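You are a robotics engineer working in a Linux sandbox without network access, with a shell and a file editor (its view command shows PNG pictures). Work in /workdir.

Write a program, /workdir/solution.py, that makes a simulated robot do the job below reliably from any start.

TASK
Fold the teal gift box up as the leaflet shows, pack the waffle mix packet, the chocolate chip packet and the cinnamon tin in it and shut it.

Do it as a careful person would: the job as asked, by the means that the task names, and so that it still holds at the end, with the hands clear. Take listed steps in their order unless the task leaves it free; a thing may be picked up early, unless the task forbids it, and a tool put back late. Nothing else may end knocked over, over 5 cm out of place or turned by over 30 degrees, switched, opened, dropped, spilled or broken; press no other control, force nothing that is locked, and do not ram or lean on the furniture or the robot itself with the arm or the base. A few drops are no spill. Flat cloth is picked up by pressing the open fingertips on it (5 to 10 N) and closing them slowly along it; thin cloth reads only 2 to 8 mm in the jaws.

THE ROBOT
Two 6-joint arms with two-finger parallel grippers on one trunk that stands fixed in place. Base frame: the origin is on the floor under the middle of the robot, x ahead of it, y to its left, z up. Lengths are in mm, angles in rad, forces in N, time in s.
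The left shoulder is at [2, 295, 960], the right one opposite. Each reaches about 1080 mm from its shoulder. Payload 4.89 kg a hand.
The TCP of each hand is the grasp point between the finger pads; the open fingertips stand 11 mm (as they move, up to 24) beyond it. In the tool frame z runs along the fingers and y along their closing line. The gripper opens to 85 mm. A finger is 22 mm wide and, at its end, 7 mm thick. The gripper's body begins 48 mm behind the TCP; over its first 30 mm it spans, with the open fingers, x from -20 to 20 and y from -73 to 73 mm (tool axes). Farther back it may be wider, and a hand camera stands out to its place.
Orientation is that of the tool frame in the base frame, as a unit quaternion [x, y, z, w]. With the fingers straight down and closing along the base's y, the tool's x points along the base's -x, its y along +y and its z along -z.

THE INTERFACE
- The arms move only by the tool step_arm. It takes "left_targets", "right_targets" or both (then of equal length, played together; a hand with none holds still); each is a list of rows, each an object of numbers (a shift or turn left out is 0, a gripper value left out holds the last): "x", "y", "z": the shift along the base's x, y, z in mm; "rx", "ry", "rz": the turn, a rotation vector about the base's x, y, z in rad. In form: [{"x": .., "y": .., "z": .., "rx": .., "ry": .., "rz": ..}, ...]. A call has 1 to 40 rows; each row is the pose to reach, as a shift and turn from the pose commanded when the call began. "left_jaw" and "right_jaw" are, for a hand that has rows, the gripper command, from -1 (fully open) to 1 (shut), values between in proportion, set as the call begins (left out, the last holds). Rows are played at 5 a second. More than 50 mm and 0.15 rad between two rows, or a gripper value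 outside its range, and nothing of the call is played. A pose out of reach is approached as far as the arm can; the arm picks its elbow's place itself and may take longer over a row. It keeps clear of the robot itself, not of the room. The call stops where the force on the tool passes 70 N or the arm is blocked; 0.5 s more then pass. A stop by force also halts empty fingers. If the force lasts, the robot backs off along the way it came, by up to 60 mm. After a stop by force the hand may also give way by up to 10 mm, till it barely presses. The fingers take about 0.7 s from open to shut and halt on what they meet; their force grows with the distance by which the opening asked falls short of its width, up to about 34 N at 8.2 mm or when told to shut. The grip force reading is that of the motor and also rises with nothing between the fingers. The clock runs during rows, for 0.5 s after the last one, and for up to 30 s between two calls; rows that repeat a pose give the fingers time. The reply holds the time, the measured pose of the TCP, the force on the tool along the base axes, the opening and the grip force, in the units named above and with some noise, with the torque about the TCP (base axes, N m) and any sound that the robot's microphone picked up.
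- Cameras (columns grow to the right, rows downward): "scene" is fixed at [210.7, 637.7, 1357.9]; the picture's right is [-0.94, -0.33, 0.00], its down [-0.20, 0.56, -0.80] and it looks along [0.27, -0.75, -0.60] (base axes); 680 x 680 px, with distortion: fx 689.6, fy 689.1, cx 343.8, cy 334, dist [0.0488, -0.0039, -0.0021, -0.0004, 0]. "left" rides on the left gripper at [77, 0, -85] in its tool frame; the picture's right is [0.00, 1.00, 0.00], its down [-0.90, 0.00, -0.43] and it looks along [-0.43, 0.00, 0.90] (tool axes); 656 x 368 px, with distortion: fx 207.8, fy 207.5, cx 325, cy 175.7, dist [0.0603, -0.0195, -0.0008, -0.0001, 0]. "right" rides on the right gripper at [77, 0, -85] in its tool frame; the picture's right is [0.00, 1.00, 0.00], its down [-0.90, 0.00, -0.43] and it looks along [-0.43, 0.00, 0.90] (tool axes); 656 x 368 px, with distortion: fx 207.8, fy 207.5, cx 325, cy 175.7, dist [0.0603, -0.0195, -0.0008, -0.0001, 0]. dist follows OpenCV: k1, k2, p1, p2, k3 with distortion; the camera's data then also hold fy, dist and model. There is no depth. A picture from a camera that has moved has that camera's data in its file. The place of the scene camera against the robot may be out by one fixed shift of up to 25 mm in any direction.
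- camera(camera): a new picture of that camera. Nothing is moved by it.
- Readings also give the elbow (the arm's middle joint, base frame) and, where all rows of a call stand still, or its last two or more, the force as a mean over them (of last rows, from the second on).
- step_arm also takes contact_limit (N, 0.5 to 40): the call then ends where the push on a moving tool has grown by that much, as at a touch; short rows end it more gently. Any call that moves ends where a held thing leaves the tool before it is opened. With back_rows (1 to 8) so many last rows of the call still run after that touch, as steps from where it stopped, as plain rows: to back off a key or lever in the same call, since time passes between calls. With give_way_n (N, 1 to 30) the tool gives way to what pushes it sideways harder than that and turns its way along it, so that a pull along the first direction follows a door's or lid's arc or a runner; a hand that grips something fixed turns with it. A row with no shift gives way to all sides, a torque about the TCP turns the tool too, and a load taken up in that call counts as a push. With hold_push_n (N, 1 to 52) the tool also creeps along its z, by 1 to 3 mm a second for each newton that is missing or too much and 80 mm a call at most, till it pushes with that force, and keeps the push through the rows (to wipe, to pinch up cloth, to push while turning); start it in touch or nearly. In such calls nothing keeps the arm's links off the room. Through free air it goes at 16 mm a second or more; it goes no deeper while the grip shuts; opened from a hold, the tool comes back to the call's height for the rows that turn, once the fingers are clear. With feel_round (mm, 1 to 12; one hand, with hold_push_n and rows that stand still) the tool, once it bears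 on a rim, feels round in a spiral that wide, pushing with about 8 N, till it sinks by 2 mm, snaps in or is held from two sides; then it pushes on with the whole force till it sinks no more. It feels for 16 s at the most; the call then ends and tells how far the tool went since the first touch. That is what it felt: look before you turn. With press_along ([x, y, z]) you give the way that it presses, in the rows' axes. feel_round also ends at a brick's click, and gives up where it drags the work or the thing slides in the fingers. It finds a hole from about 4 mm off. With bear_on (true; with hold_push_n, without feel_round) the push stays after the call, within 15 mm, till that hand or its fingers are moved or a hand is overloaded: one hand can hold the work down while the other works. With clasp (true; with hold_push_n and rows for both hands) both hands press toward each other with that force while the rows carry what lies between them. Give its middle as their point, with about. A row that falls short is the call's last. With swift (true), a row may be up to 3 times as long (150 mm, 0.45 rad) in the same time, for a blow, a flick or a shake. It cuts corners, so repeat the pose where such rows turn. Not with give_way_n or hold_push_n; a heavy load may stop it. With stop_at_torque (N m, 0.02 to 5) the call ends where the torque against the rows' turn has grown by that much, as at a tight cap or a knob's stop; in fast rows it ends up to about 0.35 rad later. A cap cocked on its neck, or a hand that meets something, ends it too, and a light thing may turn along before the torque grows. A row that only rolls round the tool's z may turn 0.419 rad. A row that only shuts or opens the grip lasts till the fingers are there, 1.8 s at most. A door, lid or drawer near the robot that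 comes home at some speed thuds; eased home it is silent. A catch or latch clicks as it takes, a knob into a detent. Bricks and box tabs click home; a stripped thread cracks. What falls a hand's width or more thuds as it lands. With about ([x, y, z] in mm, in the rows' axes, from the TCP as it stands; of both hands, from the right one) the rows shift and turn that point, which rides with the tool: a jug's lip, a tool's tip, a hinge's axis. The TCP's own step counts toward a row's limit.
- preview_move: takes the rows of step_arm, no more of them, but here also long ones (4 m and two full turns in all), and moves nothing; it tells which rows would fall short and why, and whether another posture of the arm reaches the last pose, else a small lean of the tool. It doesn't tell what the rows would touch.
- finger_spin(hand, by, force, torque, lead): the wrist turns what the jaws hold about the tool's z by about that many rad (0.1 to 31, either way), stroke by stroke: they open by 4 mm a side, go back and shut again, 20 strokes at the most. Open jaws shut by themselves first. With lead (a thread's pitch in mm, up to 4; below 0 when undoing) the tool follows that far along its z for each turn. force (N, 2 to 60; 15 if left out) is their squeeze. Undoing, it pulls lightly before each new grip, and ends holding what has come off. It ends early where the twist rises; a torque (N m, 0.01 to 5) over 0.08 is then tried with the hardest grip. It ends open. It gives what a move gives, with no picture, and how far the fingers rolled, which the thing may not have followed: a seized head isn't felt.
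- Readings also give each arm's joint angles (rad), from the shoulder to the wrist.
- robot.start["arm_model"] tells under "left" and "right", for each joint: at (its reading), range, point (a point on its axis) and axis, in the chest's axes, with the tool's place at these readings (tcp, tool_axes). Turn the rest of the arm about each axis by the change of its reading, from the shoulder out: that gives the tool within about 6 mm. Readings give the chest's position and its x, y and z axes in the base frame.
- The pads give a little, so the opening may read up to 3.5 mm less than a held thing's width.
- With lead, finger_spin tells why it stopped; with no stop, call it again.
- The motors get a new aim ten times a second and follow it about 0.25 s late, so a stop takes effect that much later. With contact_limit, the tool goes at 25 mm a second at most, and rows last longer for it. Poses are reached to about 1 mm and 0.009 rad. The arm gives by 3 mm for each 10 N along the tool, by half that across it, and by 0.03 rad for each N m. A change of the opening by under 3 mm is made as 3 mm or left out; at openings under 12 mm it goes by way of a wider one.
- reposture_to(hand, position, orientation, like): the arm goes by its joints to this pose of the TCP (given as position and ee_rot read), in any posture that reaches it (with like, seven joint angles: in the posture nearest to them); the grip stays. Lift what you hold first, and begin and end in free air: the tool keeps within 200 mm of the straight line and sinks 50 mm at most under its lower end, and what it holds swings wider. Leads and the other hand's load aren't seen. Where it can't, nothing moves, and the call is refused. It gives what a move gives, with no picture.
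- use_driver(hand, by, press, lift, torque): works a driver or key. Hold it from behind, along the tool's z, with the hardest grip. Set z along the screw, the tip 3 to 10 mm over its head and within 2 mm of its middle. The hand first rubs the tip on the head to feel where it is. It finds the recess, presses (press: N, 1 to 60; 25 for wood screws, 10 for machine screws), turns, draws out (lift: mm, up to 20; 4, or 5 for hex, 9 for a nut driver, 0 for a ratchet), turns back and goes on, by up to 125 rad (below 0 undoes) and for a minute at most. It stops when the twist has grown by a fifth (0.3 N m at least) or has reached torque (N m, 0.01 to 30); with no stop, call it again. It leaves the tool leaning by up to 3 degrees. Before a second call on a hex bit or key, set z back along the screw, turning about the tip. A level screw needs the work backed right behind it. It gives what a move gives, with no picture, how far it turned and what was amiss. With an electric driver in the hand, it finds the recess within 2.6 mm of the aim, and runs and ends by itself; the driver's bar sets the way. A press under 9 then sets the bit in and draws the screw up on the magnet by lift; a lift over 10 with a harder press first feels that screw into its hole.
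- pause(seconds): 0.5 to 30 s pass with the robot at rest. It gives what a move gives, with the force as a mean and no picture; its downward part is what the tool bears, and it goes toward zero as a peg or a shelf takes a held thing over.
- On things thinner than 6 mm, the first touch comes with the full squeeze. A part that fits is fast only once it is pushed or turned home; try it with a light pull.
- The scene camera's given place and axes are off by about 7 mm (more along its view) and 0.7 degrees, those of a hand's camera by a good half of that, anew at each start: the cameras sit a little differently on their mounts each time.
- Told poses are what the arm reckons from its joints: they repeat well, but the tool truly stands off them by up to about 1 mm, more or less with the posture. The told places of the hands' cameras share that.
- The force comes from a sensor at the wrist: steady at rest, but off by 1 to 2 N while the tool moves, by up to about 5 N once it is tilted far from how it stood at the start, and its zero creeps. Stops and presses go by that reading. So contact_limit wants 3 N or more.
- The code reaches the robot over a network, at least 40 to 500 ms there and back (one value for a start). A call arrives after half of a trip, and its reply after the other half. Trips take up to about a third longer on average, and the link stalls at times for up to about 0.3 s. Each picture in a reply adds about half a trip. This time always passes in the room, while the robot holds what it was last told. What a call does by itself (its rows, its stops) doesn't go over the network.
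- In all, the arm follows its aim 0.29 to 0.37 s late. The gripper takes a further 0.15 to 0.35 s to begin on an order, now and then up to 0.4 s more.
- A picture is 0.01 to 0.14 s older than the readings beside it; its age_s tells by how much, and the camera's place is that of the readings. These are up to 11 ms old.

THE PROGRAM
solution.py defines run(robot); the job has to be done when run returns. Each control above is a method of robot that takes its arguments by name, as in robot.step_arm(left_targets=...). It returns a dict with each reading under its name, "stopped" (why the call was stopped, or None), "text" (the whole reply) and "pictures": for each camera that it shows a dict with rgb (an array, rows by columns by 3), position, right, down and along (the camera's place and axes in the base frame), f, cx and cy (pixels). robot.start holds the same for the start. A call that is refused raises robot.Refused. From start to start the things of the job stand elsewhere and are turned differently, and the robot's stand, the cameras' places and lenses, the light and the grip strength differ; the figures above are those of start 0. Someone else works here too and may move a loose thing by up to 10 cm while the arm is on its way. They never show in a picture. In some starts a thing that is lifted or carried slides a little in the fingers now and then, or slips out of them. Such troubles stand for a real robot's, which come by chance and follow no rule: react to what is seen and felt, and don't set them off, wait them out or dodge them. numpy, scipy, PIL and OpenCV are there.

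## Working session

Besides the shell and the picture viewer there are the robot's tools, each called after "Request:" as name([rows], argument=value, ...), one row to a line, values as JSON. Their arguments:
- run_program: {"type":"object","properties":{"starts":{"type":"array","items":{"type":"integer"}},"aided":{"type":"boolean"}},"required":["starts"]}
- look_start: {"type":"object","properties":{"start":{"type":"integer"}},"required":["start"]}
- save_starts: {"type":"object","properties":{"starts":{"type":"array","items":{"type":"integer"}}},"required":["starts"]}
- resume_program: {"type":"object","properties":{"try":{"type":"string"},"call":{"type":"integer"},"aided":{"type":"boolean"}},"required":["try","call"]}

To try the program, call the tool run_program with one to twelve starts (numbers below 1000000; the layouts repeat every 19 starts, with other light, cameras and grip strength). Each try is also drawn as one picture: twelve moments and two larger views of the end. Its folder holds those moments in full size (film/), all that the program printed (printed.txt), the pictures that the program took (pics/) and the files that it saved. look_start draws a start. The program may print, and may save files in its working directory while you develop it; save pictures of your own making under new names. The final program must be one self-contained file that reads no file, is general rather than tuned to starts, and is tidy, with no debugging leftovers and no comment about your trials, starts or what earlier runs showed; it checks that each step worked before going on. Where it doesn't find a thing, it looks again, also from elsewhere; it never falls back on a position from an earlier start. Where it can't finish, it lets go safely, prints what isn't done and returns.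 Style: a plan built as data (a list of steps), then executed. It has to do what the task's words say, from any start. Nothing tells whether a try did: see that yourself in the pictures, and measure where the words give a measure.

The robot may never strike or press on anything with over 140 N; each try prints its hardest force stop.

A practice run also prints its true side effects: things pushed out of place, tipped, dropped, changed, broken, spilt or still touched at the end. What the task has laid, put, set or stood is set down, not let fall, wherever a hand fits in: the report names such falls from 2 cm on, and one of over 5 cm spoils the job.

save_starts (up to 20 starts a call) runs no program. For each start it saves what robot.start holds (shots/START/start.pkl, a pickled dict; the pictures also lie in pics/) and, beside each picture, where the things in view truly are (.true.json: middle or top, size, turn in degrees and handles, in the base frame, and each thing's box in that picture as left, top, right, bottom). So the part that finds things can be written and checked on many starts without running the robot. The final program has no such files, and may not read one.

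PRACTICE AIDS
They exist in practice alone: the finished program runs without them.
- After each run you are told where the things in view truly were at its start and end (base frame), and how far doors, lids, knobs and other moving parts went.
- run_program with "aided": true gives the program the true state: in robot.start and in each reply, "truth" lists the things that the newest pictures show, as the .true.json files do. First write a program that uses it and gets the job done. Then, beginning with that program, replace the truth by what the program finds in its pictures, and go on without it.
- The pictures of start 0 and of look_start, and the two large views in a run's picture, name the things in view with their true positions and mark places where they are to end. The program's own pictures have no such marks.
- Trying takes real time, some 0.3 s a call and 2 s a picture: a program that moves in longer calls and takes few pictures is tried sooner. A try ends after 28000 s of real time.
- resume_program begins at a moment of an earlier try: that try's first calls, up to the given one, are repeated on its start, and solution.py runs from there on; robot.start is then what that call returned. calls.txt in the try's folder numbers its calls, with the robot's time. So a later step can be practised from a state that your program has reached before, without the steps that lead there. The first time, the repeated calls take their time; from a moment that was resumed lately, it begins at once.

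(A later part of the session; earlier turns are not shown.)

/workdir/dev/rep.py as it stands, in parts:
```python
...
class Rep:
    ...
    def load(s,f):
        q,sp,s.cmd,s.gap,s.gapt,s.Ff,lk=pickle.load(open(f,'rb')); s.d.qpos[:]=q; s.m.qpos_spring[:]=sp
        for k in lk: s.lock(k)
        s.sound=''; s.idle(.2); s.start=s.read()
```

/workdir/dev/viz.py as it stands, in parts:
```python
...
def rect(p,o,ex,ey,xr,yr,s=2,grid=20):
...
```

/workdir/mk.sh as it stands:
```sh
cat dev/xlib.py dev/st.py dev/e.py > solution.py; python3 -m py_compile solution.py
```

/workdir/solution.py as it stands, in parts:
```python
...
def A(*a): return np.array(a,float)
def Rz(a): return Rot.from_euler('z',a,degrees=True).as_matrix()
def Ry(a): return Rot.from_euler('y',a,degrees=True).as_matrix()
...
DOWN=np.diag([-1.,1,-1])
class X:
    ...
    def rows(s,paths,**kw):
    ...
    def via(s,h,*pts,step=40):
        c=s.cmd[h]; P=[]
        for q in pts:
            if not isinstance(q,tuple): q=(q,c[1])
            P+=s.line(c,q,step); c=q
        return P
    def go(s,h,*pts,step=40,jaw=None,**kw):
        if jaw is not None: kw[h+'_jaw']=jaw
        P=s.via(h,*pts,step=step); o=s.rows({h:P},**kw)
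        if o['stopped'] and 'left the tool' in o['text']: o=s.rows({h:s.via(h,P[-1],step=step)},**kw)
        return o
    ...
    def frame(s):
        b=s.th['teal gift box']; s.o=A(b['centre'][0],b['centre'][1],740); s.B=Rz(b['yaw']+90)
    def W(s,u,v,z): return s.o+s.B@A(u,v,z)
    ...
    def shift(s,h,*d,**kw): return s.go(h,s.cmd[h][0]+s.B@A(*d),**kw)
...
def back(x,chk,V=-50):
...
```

Request:
resume_program(try="036_start8", call=268, aided=true)

```text
start 8: the program ran to its end; ended at 477 s after 133 calls; force stops 0; side effects: none; picture: runs/037_start8/film.png
truly, at the start (base frame, mm): teal gift box middle [405.0, 39.0, 741.0], turned -86.0 degrees; waffle mix packet middle [589.0, 263.0, 749.0], turned -18.0 degrees; teal gift box inside top [409.0, 39.0, 742.0], turned -86.0 degrees; chocolate chip packet middle [505.0, -200.0, 748.0], turned -164.0 degrees; cinnamon tin middle [644.0, -166.0, 748.0], turned -155.0 degrees; teal gift box right inner wall middle [419.0, -143.0, 741.0], turned to 0.0 degrees (shut 90.0, open 0.0); tomato slice middle [580.0, 390.0, 752.0], turned -87.0 degrees; teal gift box left lid wing middle [567.0, 156.0, 741.0], turned to 0.0 degrees (shut 90.0, open 0.0); teal gift box right wall top middle [417.0, -112.0, 741.0], turned to 0.0 degrees (shut 90.0, open 0.0); teal gift box right back ear middle [497.0, -67.0, 741.0], turned to 0.0 degrees (shut 90.0, open 0.0); gift box leaflet middle [827.0, 50.0, 873.0], turned -91.0 degrees; teal gift box right outer wall middle [414.0, -81.0, 741.0], turned to -0.0 degrees (shut 90.0, open 0.0); teal gift box right lid wing middle [583.0, -52.0, 741.0], turned to 0.0 degrees (shut 90.0, open 0.0); sausage patty middle [498.0, 391.0, 753.0],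 turned -87.0 degrees; teal gift box tuck flap middle [654.0, 58.0, 741.0], turned to -0.0 degrees (shut 90.0, open 0.0); teal gift box left back ear middle [479.0, 158.0, 741.0], turned to 0.0 degrees (shut 90.0, open 0.0)
truly, at the end (base frame, mm): teal gift box middle [483.0, 2.0, 741.0], turned -79.0 degrees; waffle mix packet middle [589.0, 263.0, 749.0], turned -18.0 degrees; chocolate chip packet middle [521.0, -199.0, 748.0], turned 180.0 degrees; cinnamon tin middle [644.0, -166.0, 748.0], turned -155.0 degrees; teal gift box right wall top middle [499.0, -85.0, 799.0], turned to 87.9 degrees (shut 90.0, open 0.0); teal gift box right lid wing middle [496.0, -75.0, 776.0], turned to 101.2 degrees (shut 90.0, open 0.0); teal gift box right outer wall middle [500.0, -87.0, 770.0], turned to 89.6 degrees (shut 90.0, open 0.0); teal gift box right inner wall middle [499.0, -83.0, 771.0], turned to 92.2 degrees (shut 90.0, open 0.0); teal gift box lid middle [483.0, 2.0, 797.0], turned to 90.9 degrees (shut 90.0, open 0.0); teal gift box left wall top middle [466.0, 89.0, 799.0], turned to 92.9 degrees (shut 90.0, open 0.0); teal gift box front wall middle [427.0, -8.0, 770.0], turned to 89.2 degrees (shut 90.0, open 0.0); teal gift box tuck flap middle [429.0, -8.0, 769.0], turned to 88.7 degrees (shut 90.0, open 0.0); teal gift box left lid wing middle [467.0, 79.0, 776.0], turned to 101.3 degrees (shut 90.0, open 0.0); teal gift box left inner wall middle [467.0, 87.0, 770.0], turned to 86.3 degrees (shut 90.0, open 0.0); teal gift box left outer wall middle [466.0, 92.0, 770.0], turned to 89.6 degrees (shut 90.0, open 0.0); teal gift box back wall middle [537.0, 12.0, 770.0], turned to 91.2 degrees (shut 90.0, open 0.0)
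truly, parts that move: teal gift box right inner wall turns from 90 (shut) to 0 (open) degrees: 0 at the start, 0 to 106.1 on the way, 92.2 at the end; teal gift box left lid wing turns from 90 (shut) to 0 (open) degrees: 0 at the start, 0 to 172 on the way, 101.3 at the end; teal gift box right wall top turns from 90 (shut) to 0 (open) degrees: 0 at the start, 0 to 101.6 on the way, 87.9 at the end; teal gift box right back ear turns from 90 (shut) to 0 (open) degrees: 0 at the start, 0 to 90.3 on the way, 89.7 at the end; teal gift box right outer wall turns from 90 (shut) to 0 (open) degrees: -0 at the start, -0 to 90.5 on the way, 89.6 at the end; teal gift box right lid wing turns from 90 (shut) to 0 (open) degrees: 0 at the start, -0.4 to 172 on the way, 101.2 at the end; teal gift box tuck flap turns from 90 (shut) to 0 (open) degrees: -0 at the start, -1.4 to 111 on the way, 88.7 at the end; teal gift box left back ear turns from 90 (shut) to 0 (open) degrees: 0 at the start, 0 to 89.5 on the way, 89.5 at the end
=90 lbe=90 liw=86 llw=102 low=90 lwt=93 rlw=101 row=90 rwt=88 | F [-0.6  1.7 13.6] [1.2 0.8 1.6]
top [-15.6 -95.5  57.9]
  resync left 74 [-0.8  1.4 -2.7]
[79] twist: [ 4.  -0.1  2. ] 1.0 0 bw=87 fw=90 lbe=90 liw=86 llw=102 lwt=93 l=-8 rfe=90 riw=92 rlw=101 row=90 rwt=88 tf=52 | F [0.3 2.5 5.9] [ 0.4  0.2 14.9]
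[83] twist: [ 5.  -0.1  1. ] 0.0 0 bw=90 fw=90 liw=86 llw=102 low=90 lwt=93 l=-25 rfe=90 riw=92 rlw=101 row=90 rwt=88 tf=109 | F [ 5.4  1.2 12.1] [ 0.8 -0.  14.8]
[89] tuck free: [ 6.  -1.1  1. ] 0.0 0 bw=90 fw=90 llw=102 lwt=93 l=-3 rbe=90 rfe=90 riw=92 rlw=101 row=90 rwt=88 tf=54 | F [1.3 0.1 2.9] [ 1.2  0.1 13.9]
[92] behind: [ 6.  -1.1  1. ] 0.0 0 bw=90 fw=90 lbe=90 llw=102 l=-3 rbe=90 riw=92 rlw=101 row=90 rwt=88 tf=54 | F [ 0.3  0.3 -1.9] [ 0.4 -0.2 14.3]
[95] l 25: [ 6.  -1.1  1. ] 0.0 0 bw=91 fw=90 lbe=90 llw=102 lwt=93 l=24 rbe=90 riw=92 rlw=101 row=90 rwt=88 tf=54 | F [ 1.9 -0.  -2. ] [ 1.1  0.2 13.9]
[99] l 54: [ 6.  -1.1  1. ] 0.0 0 bw=91 fw=90 lbe=90 liw=86 llw=102 low=90 lwt=93 l=52 rlw=101 row=90 rwt=88 tf=54 | F [ 1.5 -0.3 -1.3] [ 0.6  0.1 14.2]
[102] slid: [1. 2. 1.] 3.0 0 bw=91 fw=90 liw=86 llw=101 low=90 lwt=93 l=50 rlw=101 row=90 rwt=88 tf=54 | F [ 1.8  0.1 -2. ] [-0.2  0.3 14.3]
[107] tau 80: [1. 2. 1.] 3.0 0 bw=91 fw=90 liw=86 llw=101 low=90 lwt=93 l=50 rlw=101 row=90 rwt=88 tf=83 | F [-0.8  0.6  1.2] [-0.5 -0.2 14.8]
[111] tau 109: [1. 2. 1.] 3.0 0 bw=89 fw=90 liw=86 llw=101 low=90 lwt=93 l=52 riw=92 rlw=101 row=90 rwt=88 tf=109 | F [-2.5  0.3  2.4] [-0.7 -0.1 15. ]
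[115] in: [1. 2. 1.] 3.0 0 bw=90 fw=90 liw=86 llw=101 low=90 lwt=93 l=65 riw=92 rlw=101 row=90 rwt=88 tf=111 | F [-1.2  0.9  1.9] [-0.1 -0.3 14.6]
[118] opened: [-11.9   3.2   1. ] 11.0 0 bw=91 fw=89 liw=86 llw=101 low=90 lwt=93 l=66 riw=92 rlw=101 row=90 rwt=88 tf=104 | F [-0.1  0.  -0.4] [-0.7 -0.3 15.3]
[121] down: [-11.9   3.2   1. ] 11.0 0 bw=91 fw=89 liw=86 llw=101 low=90 lwt=93 l=83 rlw=101 row=90 rwt=88 tf=96 | F [0.2 0.8 1.4] [-0.8 -0.4 15.5]
[125] pressed: [-11.9   3.2   1. ] 11.0 0 bw=91 fw=89 lfe=90 liw=86 llw=101 low=90 lwt=93 l=91 riw=92 rlw=101 row=90 rwt=88 tf=89 | F [-0.7  1.3  3.1] [-0.3 -0.4 15. ]
[129] free: [-11.9   3.2   1. ] 11.0 0 bw=91 fw=89 lfe=90 liw=86 llw=101 low=90 lwt=93 l=91 riw=92 rlw=101 row=90 rwt=88 tf=89 | F [-0.3  0.5 -0.3] [-0.5 -0.4 15.1]
  resync right 130 [-1.5 -0.9 -1.6]
[133] end: [-11.9   3.2   1. ] 11.0 0 bw=91 fw=89 liw=86 llw=101 low=90 lwt=93 l=91 riw=92 rlw=101 row=90 rwt=88 tf=89 | F [-0.4  0.1 -0.1] [0.5 0.7 0.8]
```

```bash
cd /workdir
head -24 runs/037_start8/printed.txt | sed 's/lbe=[0-9]* //;s/lfe=[0-9]* //;s/rbe=[0-9]* //;s/rfe=[0-9]* //;s/liw=[0-9]* //;s/low=[0-9]* //;s/lwt=[0-9]* //;s/riw=[0-9]* //;s/row=[0-9]* //;s/rwt=[0-9]* //'
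```

```text
d 90.5152201914311 [ 58.8 -44.2 149.6] [-0.  -0.7 15. ]
[13] top: [ 2. -0.  3.] 1.0 2 bw=89 l=3 tf=-1 | F [-0.6  0.4  0. ] [-0.  -0.7 15. ]
[17] w 90: [ 2. -0.  2.] 1.0 1 bw=89 llw=88 l=2 tf=-1 | F [0.4 3.4 1. ] [ 0.8  1.2 13.2]
[20] w 165: [ 3.  -0.1  2. ] 1.0 1 bw=89 llw=156 l=3 tf=-1 | F [-1.   3.   1.8] [ 0.9  1.5 12.9]
[23] w 172: [3.  0.9 2. ] 1.0 1 bw=89 llw=164 l=2 tf=-1 | F [-0.4  1.9  2.1] [ 1.4  0.6 13.9]
[26] w 178: [3.  0.9 2. ] 1.0 1 bw=89 llw=170 l=2 tf=-1 | F [-0.7  2.1  1.9] [ 1.1  1.1 13.2]
[29] w 183: [4.  0.9 2. ] 0.0 1 bw=89 llw=172 l=3 tf=-1 | F [-2.4  2.3  1.3] [ 2.3  1.2 13.8]
[32] w 188: [5.  0.9 3. ] 0.0 2 bw=89 llw=172 l=4 tf=-1 | F [-4.1  3.8  1. ] [ 4.4  0.1 13.5]
[35] w free: [3.  0.9 1. ] 1.0 0 bw=90 llw=102 l=1 tf=-1 | F [-0.6  2.3  0.1] [ 0.6  2.4 14.3]
  resync right 37 [-0.7 -0.7 -3.6]
d 90.115076159312 [ 58.5  44.2 149.2] [-0.2 -0.5 14.9]
[47] top: [ 1. -0.  3.] 1.0 2 bw=90 fw=89 llw=102 l=2 | F [-0.2 -0.5 14.9] [ 0.3 -0.4 -0.2]
[51] w 90: [1. 1. 2.] 1.0 1 bw=90 llw=102 l=2 rlw=87 | F [-0.1  1.  14.4] [ 1.2 -0.3  1.9]
[54] w 165: [ 2. -0.  3.] 1.0 2 bw=90 fw=89 llw=102 l=2 rlw=155 | F [ 1.1 -1.7 13.1] [ 0.2 -0.6  1.1]
[57] w 172: [ 2. -0.  3.] 1.0 2 bw=90 fw=89 llw=102 l=2 rlw=162 | F [ 1.1 -1.4 12.9] [-0.  -0.2  0.7]
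[60] w 178: [ 2. -0.  2.] 1.0 1 bw=90 fw=89 llw=102 l=2 rlw=169 | F [ 0.5 -1.6 13.2] [0.1 0.1 0.8]
[63] w 183: [ 3.  -0.1  3. ] 2.0 2 bw=90 fw=89 llw=102 l=2 rlw=172 | F [ 1.6 -0.5 13.8] [-0.8 -0.3  1.4]
[66] w 188: [ 3.  -0.1  4. ] 2.0 3 bw=90 fw=89 llw=102 l=4 rlw=172 tf=-1 | F [ 3.2  1.2 12.9] [-2.4 -2.8  0.4]
[69] w free: [ 2. -0.  1.] 1.0 0 bw=90 llw=102 rlw=101 | F [-0.6  1.7 13.6] [1.2 0.8 1.6]
top [-15.6 -95.5  57.9]
  resync left 74 [-0.8  1.4 -2.7]
[79] twist: [ 4.  -0.1  2. ] 1.0 0 bw=87 fw=90 llw=102 l=-8 rlw=101 tf=52 | F [0.3 2.5 5.9] [ 0.4  0.2 14.9]
[83] twist: [ 5.  -0.1  1. ] 0.0 0 bw=90 fw=90 llw=102 l=-25 rlw=101 tf=109 | F [ 5.4  1.2 12.1] [ 0.8 -0.  14.8]
[89] tuck free: [ 6.  -1.1  1. ] 0.0 0 bw=90 fw=90 llw=102 l=-3 rlw=101 tf=54 | F [1.3 0.1 2.9] [ 1.2  0.1 13.9]
```

View /workdir/runs/037_start8/film.png

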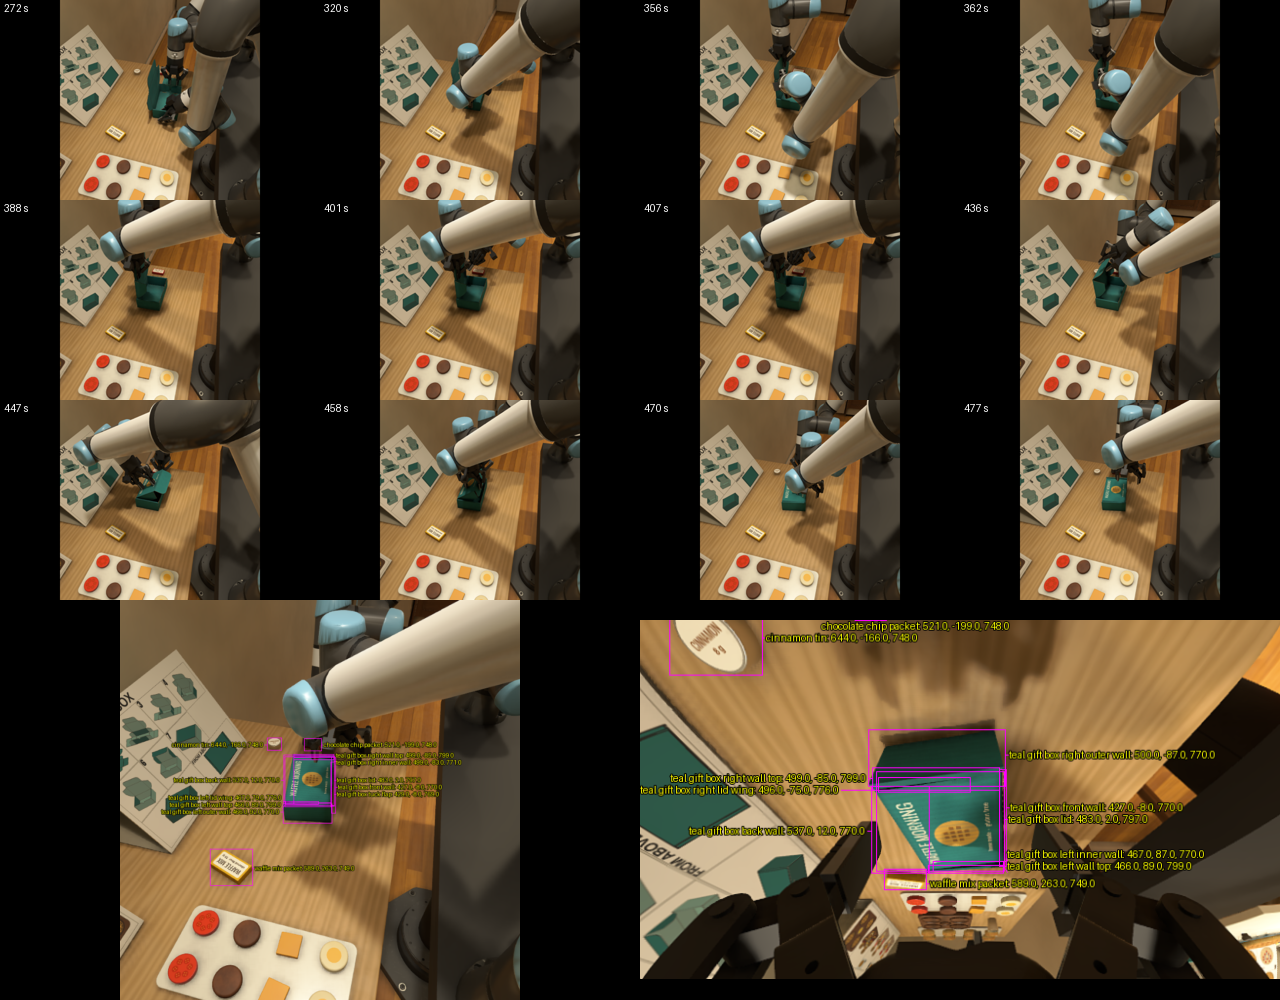

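```bash
cd /workdir; cp dev/st.py dev/st_037.py; python3 - <<'E'
import json,glob,numpy as np,pickle
for s in range(19):
    T={}
    for f in glob.glob(f'shots/{s}/pics/*.true.json'):
        t=json.load(open(f))
        for x in (t if isinstance(t,list) else t.get('things',t)): T[x['name']]=x
    g=lambda n:('%4d %4d %4d'%(*T[n]['centre'][:2],(T[n]['yaw']+(90 if n.startswith(('teal','gift')) else 0)+180)%360-180)) if n in T else '      -       '
    oth=[(n.split()[0],int(x['centre'][0]),int(x['centre'][1])) for n,x in T.items() if 'centre' in x and not n.startswith(('teal','gift','waffle mix','chocolate chip','cinnamon'))]
    st=pickle.load(open(f'shots/{s}/start.pkl','rb'))
    print(s,'| box',g('teal gift box'),'| lf',g('gift box leaflet'),'| w',g('waffle mix packet'),'| c',g('chocolate chip packet'),'| t',g('cinnamon tin'),'|',oth[:3], np.round(st['pictures']['scene']['position']))
E
```

```text
0 | box  413 -146   15 | lf  799    3    1 | w  510  244  -50 | c  576 -267  -40 | t  707 -268  135 | [] [ 211.  638. 1358.]
1 | box  460 -181   22 | lf       -        | w  547  190  -27 | c  724 -202  -91 | t  635 -240 -151 | [('sausage', 548, 291), ('cheese', 464, 290), ('tomato', 630, 290)] [ 271.   16. 1682.]
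2 | box  397  -23    4 | lf  801    7   -6 | w  560  249 -160 | c  558 -232  -42 | t  704 -275 -114 | [('tomato', 580, 340), ('sausage', 498, 341)] [ 251. -203. 1746.]
3 | box  399  126  -38 | lf       -        | w  588  343  167 | c  475 -152  124 | t  585 -186 -108 | [('tomato', 530, 523), ('sausage', 448, 524), ('cheese', 364, 440)] [ 215. -598. 1304.]
4 | box  449   68  -32 | lf       -        | w  591  287   94 | c  536 -203   94 | t  659 -189  -32 | [('tomato', 630, 473), ('sausage', 548, 474), ('filling', 506, 432)] [  39.  611. 1296.]
5 | box  428   50  -15 | lf  846   89    1 | w  653  227   54 | c  585 -194  -66 | t  761 -187  133 | [('tomato', 630, 474), ('sausage', 547, 474), ('filling', 506, 432)] [ 213. -670. 1317.]
6 | box  395 -176    0 | lf  770 -116    1 | w  533  128  156 | c  508 -382  142 | t  699 -372   18 | [('tomato', 530, 324), ('sausage', 447, 241), ('cheese', 364, 241)] [ 122.  206. 1573.]
7 | box  446 -109    6 | lf       -        | w  603   83 -179 | c  519 -370   -9 | t  675 -299  156 | [] [  24. -586. 1402.]
8 | box  405   39    4 | lf  827   50   -1 | w  589  263  -18 | c  505 -200 -164 | t  644 -166 -155 | [('tomato', 580, 390), ('sausage', 498, 391)] [ 308.  607. 1407.]
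9 | box  395 -114   11 | lf       -        | w  498  143 -113 | c  641 -327   72 | t  566 -282 -151 | [('tomato', 580, 241), ('sausage', 497, 241), ('cheese', 414, 241)] [-194. 1032. 1717.]
10 | box  313   45   23 | lf  771   10   -1 | w  543  259   -4 | c  515 -150   89 | t  485 -229   -3 | [('tomato', 530, 473), ('sausage', 448, 474), ('slider', 747, 622)] [ 160. -679. 1378.]
11 | box  301 -103  -16 | lf  777  -65    0 | w  502  147  -59 | c  537 -306  -88 | t  620 -242   19 | [('tomato', 530, 290), ('sausage', 448, 291)] [  74.   31. 1648.]
12 | box  526 -101   -1 | lf       -        | w  641  136  -60 | c  669 -308 -180 | t  560 -318 -120 | [('cheese', 514, 291), ('sausage', 597, 291), ('egg', 431, 291)] [ 244. -508. 1550.]
13 | box  347    6   18 | lf  764   47    6 | w  534  228 -123 | c  525 -136   41 | t  696 -230   64 | [('tomato', 530, 473), ('sausage', 448, 474)] [  80.   60. 1701.]
14 | box  426  130   31 | lf       -        | w  698  294 -103 | c  384 -152 -159 | t  571 -132  -95 | [('tomato', 580, 473), ('sausage', 498, 474), ('filling', 456, 432)] [ 145.  742. 1315.]
15 | box  506   -7  -25 | lf       -        | w  618  141  175 | c  626 -274  129 | t  703 -237   -9 | [('tomato', 630, 373), ('sausage', 548, 374), ('cheese', 464, 290)] [ 208. -589. 1363.]
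16 | box  546 -121  104 | lf       -        | w  723  136  -90 | c  613 -313  -74 | t  684 -276  -31 | [('tomato', 630, 291), ('sausage', 547, 291)] [  20.  982. 1857.]
17 | box  446  -55  -33 | lf  804  -65    2 | w  524  232   74 | c  607 -222  114 | t  508 -290  100 | [('tomato', 580, 341), ('sausage', 497, 341)] [ 109.  558. 1334.]
18 | box  509  -94  -38 | lf       -        | w  658  280 -154 | c  710 -125 -103 | t  616 -247  129 | [] [ 254.  624. 1444.]
```

```bash
cd /workdir; python3 - <<'E'
import sys; sys.path.insert(0,'dev')
from viz import *
ims=[]
for s in range(19):
    p=load(f'shots/{s}/pics/000_scene.png')
    im=rect(p,np.array([0,0,740.]),np.array([0,-1.,0]),np.array([-1.,0,0]),(-550,550),(-950,-150),s=0.3,grid=100)
    cv2.putText(im,str(s),(290,230),0,.7,(0,0,255),2); ims.append(im)
ims.append(ims[0]*0)
cv2.imwrite('/tmp/a.png',np.vstack([np.hstack(ims[i:i+5]) for i in range(0,20,5)]))
E
```

```text
(no output)
```

View /tmp/a.png

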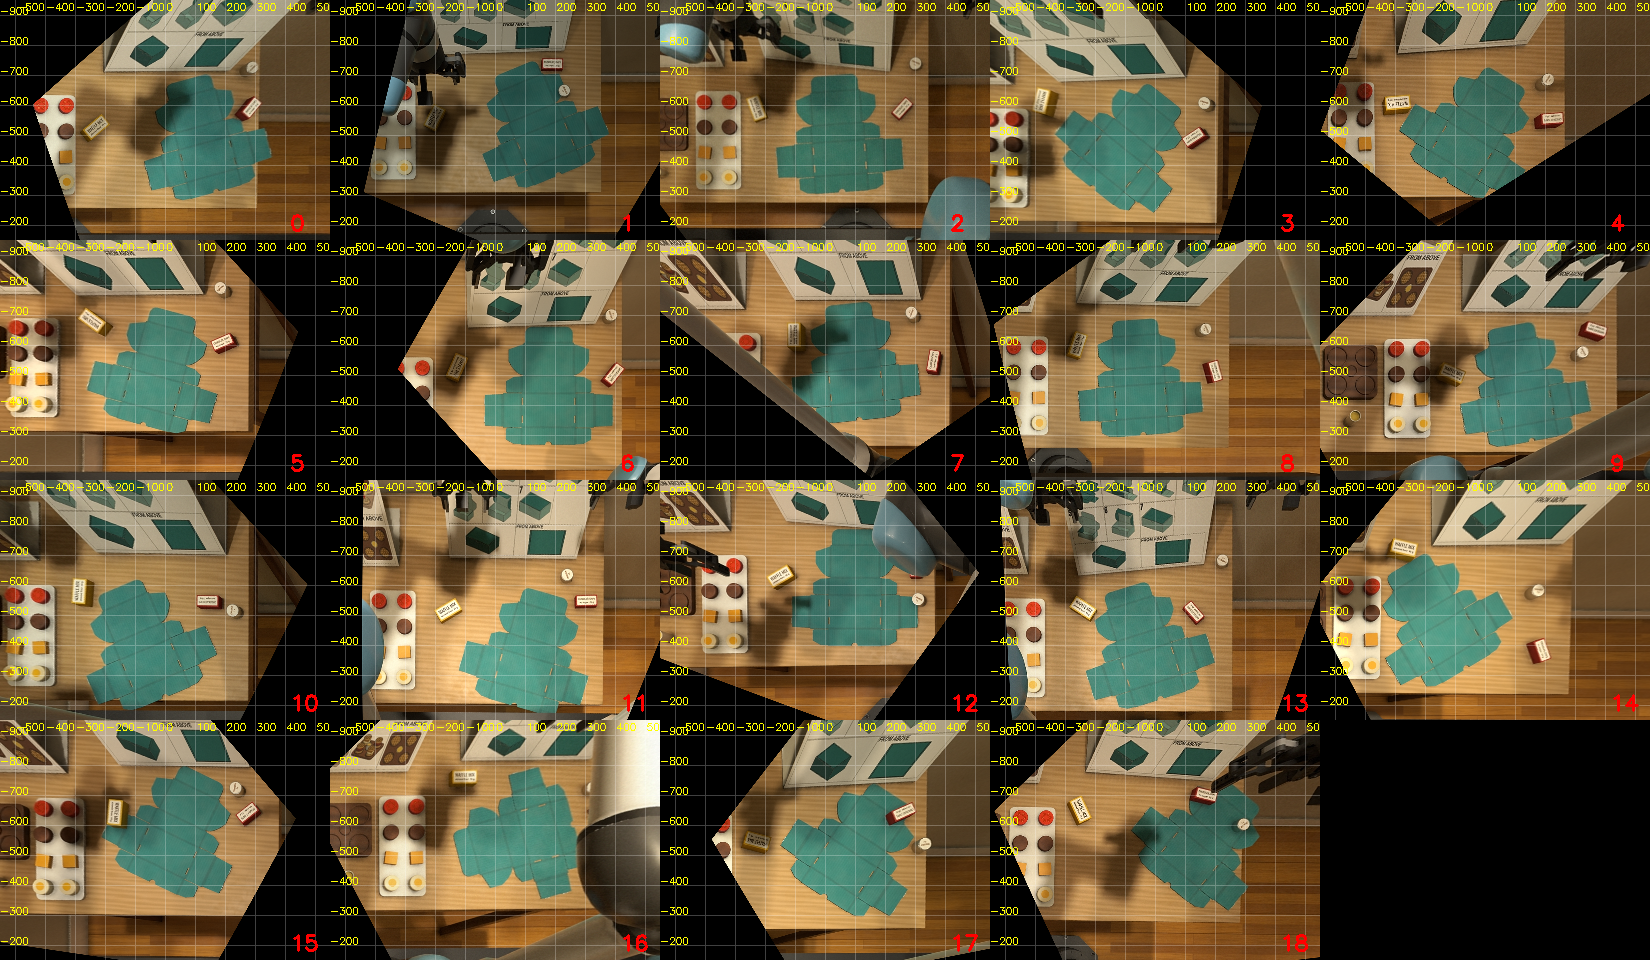

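```bash
cd /workdir
tail -12 runs/024_start8/solution.py
cat > dev/e.py <<'E'
def run(robot):
    x=X(robot); x.o=A(0,0,0); x.B=np.eye(3); pics={}
    def V(cx,cy,cz,roll,tilt=0):
        R=Rz(roll)@Ry(tilt)@DOWN; return (A(cx,cy,cz)-R@A(77,0,-85),R)
    def both(l,r): x.rows({'left':x.via('left',l),'right':x.via('right',r)})
    def cam(c,n): pics[n]=x.cam(c)
    LH,RH=V(480,420,1150,-90),V(480,-380,1150,90)
    both(V(480,150,1150,-90),RH); cam('left','L2'); cam('right','R1')
    both(LH,V(480,-110,1150,90)); cam('left','L1'); cam('right','R2')
    x.go('right',RH); cam('scene','S')
    x.frame(); c=x.W(50,0,0); x.o=A(0,0,0); x.B=np.eye(3)
    for h,s,H in(('left',1,LH),('right',-1,RH)):
        x.go(h,V(c[0]-30,c[1],1020,0,12)); cam(h,h[0].upper()+'3')
        x.go(h,V(c[0],c[1]-s*30,1020,90*s,12)); cam(h,h[0].upper()+'4')
        x.go(h,V(c[0],c[1],1100,0,0))
        for n in (['waffle mix packet'] if s>0 else ['chocolate chip packet','cinnamon tin']):
            t=x.th[n]; roll=0 if 'tin' in n else (t['yaw']+90)%180-90
            p=A(*t['centre'][:2],870); R=Rz(roll)@DOWN
            x.go(h,(p+A(0,0,90),R),(p,R)); cam(h,n[:3]); x.shift(h,0,0,90)
        x.go(h,H)
    pickle.dump(dict(pics=pics,truth=x.th),open('data.pkl','wb'))
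E
sh mk.sh
```

```text
        q=P(t,z,c,g,-1); x.rows({h:x.line(x.cmd[h],q,step=8)+[q]},**{h+'_jaw':opn(g)}); chk(f'gap {g}',(h,'scene'))
    x.rows({h:[P(2.4,15,0)]*4},**{h+'_jaw':1}); chk('pinch')
def run(robot):
    x=X(robot); x.o=A(407,38,740); x.B=Rz(5); chk=mkchk(x); h='right'
    x.shift(h,0,0,90); x.go(h,x.tip(50,-230,220,ori(0,-20,90)))
    unhold(x,'left'); grip_front(x,1,b=84)
    ear(x,-1,1,78,chk); ear(x,-1,-1,84,chk)
    ungrip(x,'left'); x.shift('left',0,120,0); grip_front(x,-1,b=84); chk('grip')
    ear(x,1,-1,84,chk); ear(x,1,1,76,chk)
    x.go('right',wallpose(x,-1,90))
    side(x,1,chk)
    x.jaw('left',opn(40)); chk('free')
```

Request:
run_program(starts=[19,20,22,25,28,29,31,32,33,35,36,37], aided=true)

```text
start 19: the program ran to its end; ended at 53 s after 29 calls; force stops 0; side effects: none; picture: runs/038_start19/film.png
truly, at the start (base frame, mm): teal gift box middle [413.0, -146.0, 741.0], turned -75.0 degrees; waffle mix packet middle [510.0, 244.0, 749.0], turned -50.0 degrees; teal gift box inside top [416.0, -145.0, 742.0], turned -75.0 degrees; chocolate chip packet middle [576.0, -267.0, 750.0], turned -40.0 degrees; cinnamon tin middle [707.0, -268.0, 748.0], turned 135.0 degrees; gift box leaflet middle [799.0, 3.0, 873.0], turned -89.0 degrees; teal gift box right inner wall middle [461.0, -322.0, 741.0], turned to -0.0 degrees (shut 90.0, open 0.0); tomato slice middle [580.0, 341.0, 752.0], turned -87.0 degrees; teal gift box right wall top middle [453.0, -292.0, 741.0], turned to -0.0 degrees (shut 90.0, open 0.0); teal gift box left lid wing middle [549.0, 0.0, 741.0], turned to 0.0 degrees (shut 90.0, open 0.0); sausage patty middle [497.0, 341.0, 753.0], turned -87.0 degrees; teal gift box right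 outer wall middle [444.0, -262.0, 741.0], turned to -0.0 degrees (shut 90.0, open 0.0); teal gift box right back ear middle [523.0, -233.0, 741.0], turned to -0.0 degrees (shut 90.0, open 0.0); teal gift box right front ear middle [362.0, -277.0, 741.0], turned to -0.0 degrees (shut 90.0, open 0.0); teal gift box left back ear middle [463.0, -15.0, 741.0], turned to 0.0 degrees (shut 90.0, open 0.0); teal gift box tuck flap middle [653.0, -79.0, 741.0], turned to -0.0 degrees (shut 90.0, open 0.0)
truly, at the end (base frame, mm): teal gift box middle [413.0, -146.0, 741.0], turned -75.0 degrees; waffle mix packet middle [510.0, 244.0, 749.0], turned -50.0 degrees; teal gift box inside top [416.0, -145.0, 742.0], turned -75.0 degrees; chocolate chip packet middle [576.0, -267.0, 750.0], turned -40.0 degrees; cinnamon tin middle [707.0, -268.0, 748.0], turned 135.0 degrees; sausage patty middle [497.0, 341.0, 753.0], turned -87.0 degrees; cheese square middle [414.0, 341.0, 751.0], turned -87.0 degrees; sausage patty middle [497.0, 424.0, 753.0], turned -98.0 degrees; filling platter middle [456.0, 382.0, 743.0], turned -90.0 degrees; teal gift box right inner wall middle [461.0, -322.0, 741.0], turned to -0.0 degrees (shut 90.0, open 0.0); teal gift box right wall top middle [453.0, -292.0, 741.0], turned to -0.0 degrees (shut 90.0, open 0.0); teal gift box right outer wall middle [444.0, -262.0, 741.0], turned to -0.0 degrees (shut 90.0, open 0.0); tomato slice middle [580.0, 341.0, 752.0], turned -87.0 degrees; cheese square middle [414.0, 424.0, 751.0], turned -98.0 degrees; teal gift box right back ear middle [523.0, -233.0, 741.0], turned to -0.0 degrees (shut 90.0, open 0.0); tomato slice middle [580.0, 424.0, 752.0], turned -98.0 degrees
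truly, parts that move: teal gift box right inner wall turns from 90 (shut) to 0 (open) degrees: -0 at the start, -0 to -0 on the way, -0 at the end; teal gift box right wall top turns from 90 (shut) to 0 (open) degrees: -0 at the start, -0 to -0 on the way, -0 at the end; teal gift box left lid wing turns from 90 (shut) to 0 (open) degrees: 0 at the start, 0 to 0 on the way, 0 at the end; teal gift box right outer wall turns from 90 (shut) to 0 (open) degrees: -0 at the start, -0 to -0 on the way, -0 at the end; teal gift box right back ear turns from 90 (shut) to 0 (open) degrees: -0 at the start, -0 to -0 on the way, -0 at the end; teal gift box right front ear turns from 90 (shut) to 0 (open) degrees: -0 at the start, -0 to -0 on the way, -0 at the end; teal gift box left back ear turns from 90 (shut) to 0 (open) degrees: 0 at the start, 0 to 0 on the way, 0 at the end; teal gift box tuck flap turns from 90 (shut) to 0 (open) degrees: -0 at the start, -0 to -0 on the way, -0 at the end

start 20: the program ran to its end; ended at 54 s after 29 calls; force stops 0; side effects: none; picture: runs/038_start20/film.png
truly, at the start (base frame, mm): teal gift box middle [460.0, -181.0, 741.0], turned -68.0 degrees; waffle mix packet middle [547.0, 190.0, 749.0], turned -27.0 degrees; teal gift box inside top [464.0, -180.0, 742.0], turned -68.0 degrees; chocolate chip packet middle [724.0, -202.0, 748.0], turned -91.0 degrees; cinnamon tin middle [635.0, -240.0, 750.0], turned -151.0 degrees; teal gift box left lid wing middle [579.0, -20.0, 741.0], turned to 0.0 degrees (shut 90.0, open 0.0); teal gift box left back ear middle [495.0, -45.0, 741.0], turned to 0.0 degrees (shut 90.0, open 0.0); teal gift box right inner wall middle [530.0, -350.0, 741.0], turned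 to 0.0 degrees (shut 90.0, open 0.0); teal gift box right wall top middle [518.0, -321.0, 741.0], turned to 0.0 degrees (shut 90.0, open 0.0); sausage patty middle [548.0, 291.0, 753.0], turned -87.0 degrees; teal gift box left inner wall middle [391.0, -13.0, 741.0], turned to 0.0 degrees (shut 90.0, open 0.0); tomato slice middle [630.0, 290.0, 752.0], turned -87.0 degrees; teal gift box left wall top middle [403.0, -41.0, 741.0], turned to 0.0 degrees (shut 90.0, open 0.0); cheese square middle [464.0, 290.0, 751.0], turned -87.0 degrees; teal gift box right outer wall middle [506.0, -292.0, 741.0], turned to 0.0 degrees (shut 90.0, open 0.0); teal gift box left outer wall middle [415.0, -70.0, 741.0], turned to -0.0 degrees (shut 90.0, open 0.0)
truly, at the end (base frame, mm): teal gift box middle [460.0, -181.0, 741.0], turned -68.0 degrees; waffle mix packet middle [547.0, 190.0, 749.0], turned -27.0 degrees; teal gift box inside top [464.0, -180.0, 742.0], turned -68.0 degrees; chocolate chip packet middle [724.0, -202.0, 748.0], turned -91.0 degrees; cinnamon tin middle [635.0, -240.0, 750.0], turned -151.0 degrees; cheese square middle [464.0, 373.0, 751.0], turned -98.0 degrees; cheese square middle [464.0, 290.0, 751.0], turned -87.0 degrees; sausage patty middle [548.0, 374.0, 753.0], turned -98.0 degrees; filling platter middle [506.0, 332.0, 743.0], turned -90.0 degrees; sausage patty middle [548.0, 291.0, 753.0], turned -87.0 degrees; teal gift box right outer wall middle [506.0, -292.0, 741.0], turned to 0.0 degrees (shut 90.0, open 0.0); teal gift box right wall top middle [518.0, -321.0, 741.0], turned to 0.0 degrees (shut 90.0, open 0.0); egg round middle [381.0, 373.0, 753.0], turned -98.0 degrees; teal gift box right front ear middle [426.0, -318.0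, 741.0], turned to -0.0 degrees (shut 90.0, open 0.0); egg round middle [381.0, 290.0, 753.0], turned -87.0 degrees; teal gift box right inner wall middle [530.0, -350.0, 741.0], turned to 0.0 degrees (shut 90.0, open 0.0)
truly, parts that move: teal gift box left lid wing turns from 90 (shut) to 0 (open) degrees: 0 at the start, 0 to 0 on the way, 0 at the end; teal gift box left back ear turns from 90 (shut) to 0 (open) degrees: 0 at the start, 0 to 0 on the way, 0 at the end; teal gift box right inner wall turns from 90 (shut) to 0 (open) degrees: 0 at the start, 0 to 0 on the way, 0 at the end; teal gift box right wall top turns from 90 (shut) to 0 (open) degrees: 0 at the start, 0 to 0 on the way, 0 at the end; teal gift box left inner wall turns from 90 (shut) to 0 (open) degrees: 0 at the start, 0 to 0 on the way, 0 at the end; teal gift box left wall top turns from 90 (shut) to 0 (open) degrees: 0 at the start, 0 to 0 on the way, 0 at the end; teal gift box right outer wall turns from 90 (shut) to 0 (open) degrees: 0 at the start, 0 to 0 on the way, 0 at the end; teal gift box left outer wall turns from 90 (shut) to 0 (open) degrees: -0 at the start, -0 to -0 on the way, -0 at the end

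start 22: the program ran to its end; ended at 50 s after 29 calls; force stops 0; side effects: none; picture: runs/038_start22/film.png
truly, at the start (base frame, mm): teal gift box middle [399.0, 126.0, 741.0], turned -128.0 degrees; waffle mix packet middle [588.0, 343.0, 749.0], turned 167.0 degrees; teal gift box inside top [402.0, 124.0, 742.0], turned -128.0 degrees; chocolate chip packet middle [475.0, -152.0, 748.0], turned 124.0 degrees; cinnamon tin middle [585.0, -186.0, 748.0], turned -108.0 degrees; teal gift box tuck flap middle [597.0, -26.0, 741.0], turned to -0.0 degrees (shut 90.0, open 0.0); tomato slice middle [530.0, 441.0, 752.0], turned -87.0 degrees; teal gift box right lid wing middle [470.0, -61.0, 741.0], turned to 0.0 degrees (shut 90.0, open 0.0); teal gift box lid middle [533.0, 23.0, 741.0], turned to -0.0 degrees (shut 90.0, open 0.0); tomato slice middle [530.0, 524.0, 752.0], turned -98.0 degrees; gift box leaflet middle [765.0, 102.0, 873.0], turned -87.0 degrees; sausage patty middle [447.0, 441.0, 753.0], turned -87.0 degrees; teal gift box left lid wing middle [598.0, 104.0, 741.0], turned to 0.0 degrees (shut 90.0, open 0.0); sausage patty middle [447.0, 524.0, 753.0], turned -98.0 degrees; slider leaflet middle [746.0, 672.0, 873.0], turned -90.0 degrees; teal gift box left inner wall middle [510.0, 270.0, 741.0], turned to 0.0 degrees (shut 90.0, open 0.0)
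truly, at the end (base frame, mm): teal gift box middle [399.0, 126.0, 741.0], turned -128.0 degrees; waffle mix packet middle [588.0, 343.0, 749.0], turned 167.0 degrees; teal gift box inside top [402.0, 124.0, 742.0], turned -128.0 degrees; chocolate chip packet middle [475.0, -152.0, 748.0], turned 124.0 degrees; cinnamon tin middle [585.0, -186.0, 748.0], turned -108.0 degrees; sausage patty middle [447.0, 441.0, 753.0], turned -87.0 degrees; tomato slice middle [530.0, 441.0, 752.0], turned -87.0 degrees; teal gift box left inner wall middle [510.0, 270.0, 741.0], turned to 0.0 degrees (shut 90.0, open 0.0); teal gift box left wall top middle [491.0, 246.0, 741.0], turned to 0.0 degrees (shut 90.0, open 0.0); teal gift box left front ear middle [402.0, 267.0, 741.0], turned to -0.0 degrees (shut 90.0, open 0.0); teal gift box left outer wall middle [472.0, 221.0, 741.0], turned to -0.0 degrees (shut 90.0, open 0.0); cheese square middle [364.0, 441.0, 751.0], turned -87.0 degrees; filling platter middle [406.0, 482.0, 743.0], turned -90.0 degrees; sausage patty middle [447.0, 524.0, 753.0], turned -98.0 degrees; tomato slice middle [530.0, 524.0, 752.0], turned -98.0 degrees; teal gift box left back ear middle [534.0, 165.0, 741.0], turned to 0.0 degrees (shut 90.0, open 0.0)
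truly, parts that move: teal gift box tuck flap turns from 90 (shut) to 0 (open) degrees: -0 at the start, -0 to -0 on the way, -0 at the end; teal gift box right lid wing turns from 90 (shut) to 0 (open) degrees: 0 at the start, 0 to 0 on the way, 0 at the end; teal gift box lid turns from 90 (shut) to 0 (open) degrees: -0 at the start, -0 to -0 on the way, -0 at the end; teal gift box left lid wing turns from 90 (shut) to 0 (open) degrees: 0 at the start, 0 to 0 on the way, 0 at the end; teal gift box left inner wall turns from 90 (shut) to 0 (open) degrees: 0 at the start, 0 to 0 on the way, 0 at the end; teal gift box back wall turns from 90 (shut) to 0 (open) degrees: -0 at the start, -0 to -0 on the way, -0 at the end; teal gift box left back ear turns from 90 (shut) to 0 (open) degrees: 0 at the start, 0 to 0 on the way, 0 at the end; teal gift box right back ear turns from 90 (shut) to 0 (open) degrees: 0 at the start, 0 to 0 on the way, 0 at the end

start 25: the program ran to its end; ended at 48 s after 29 calls; force stops 0; side effects: none; picture: runs/038_start25/film.png
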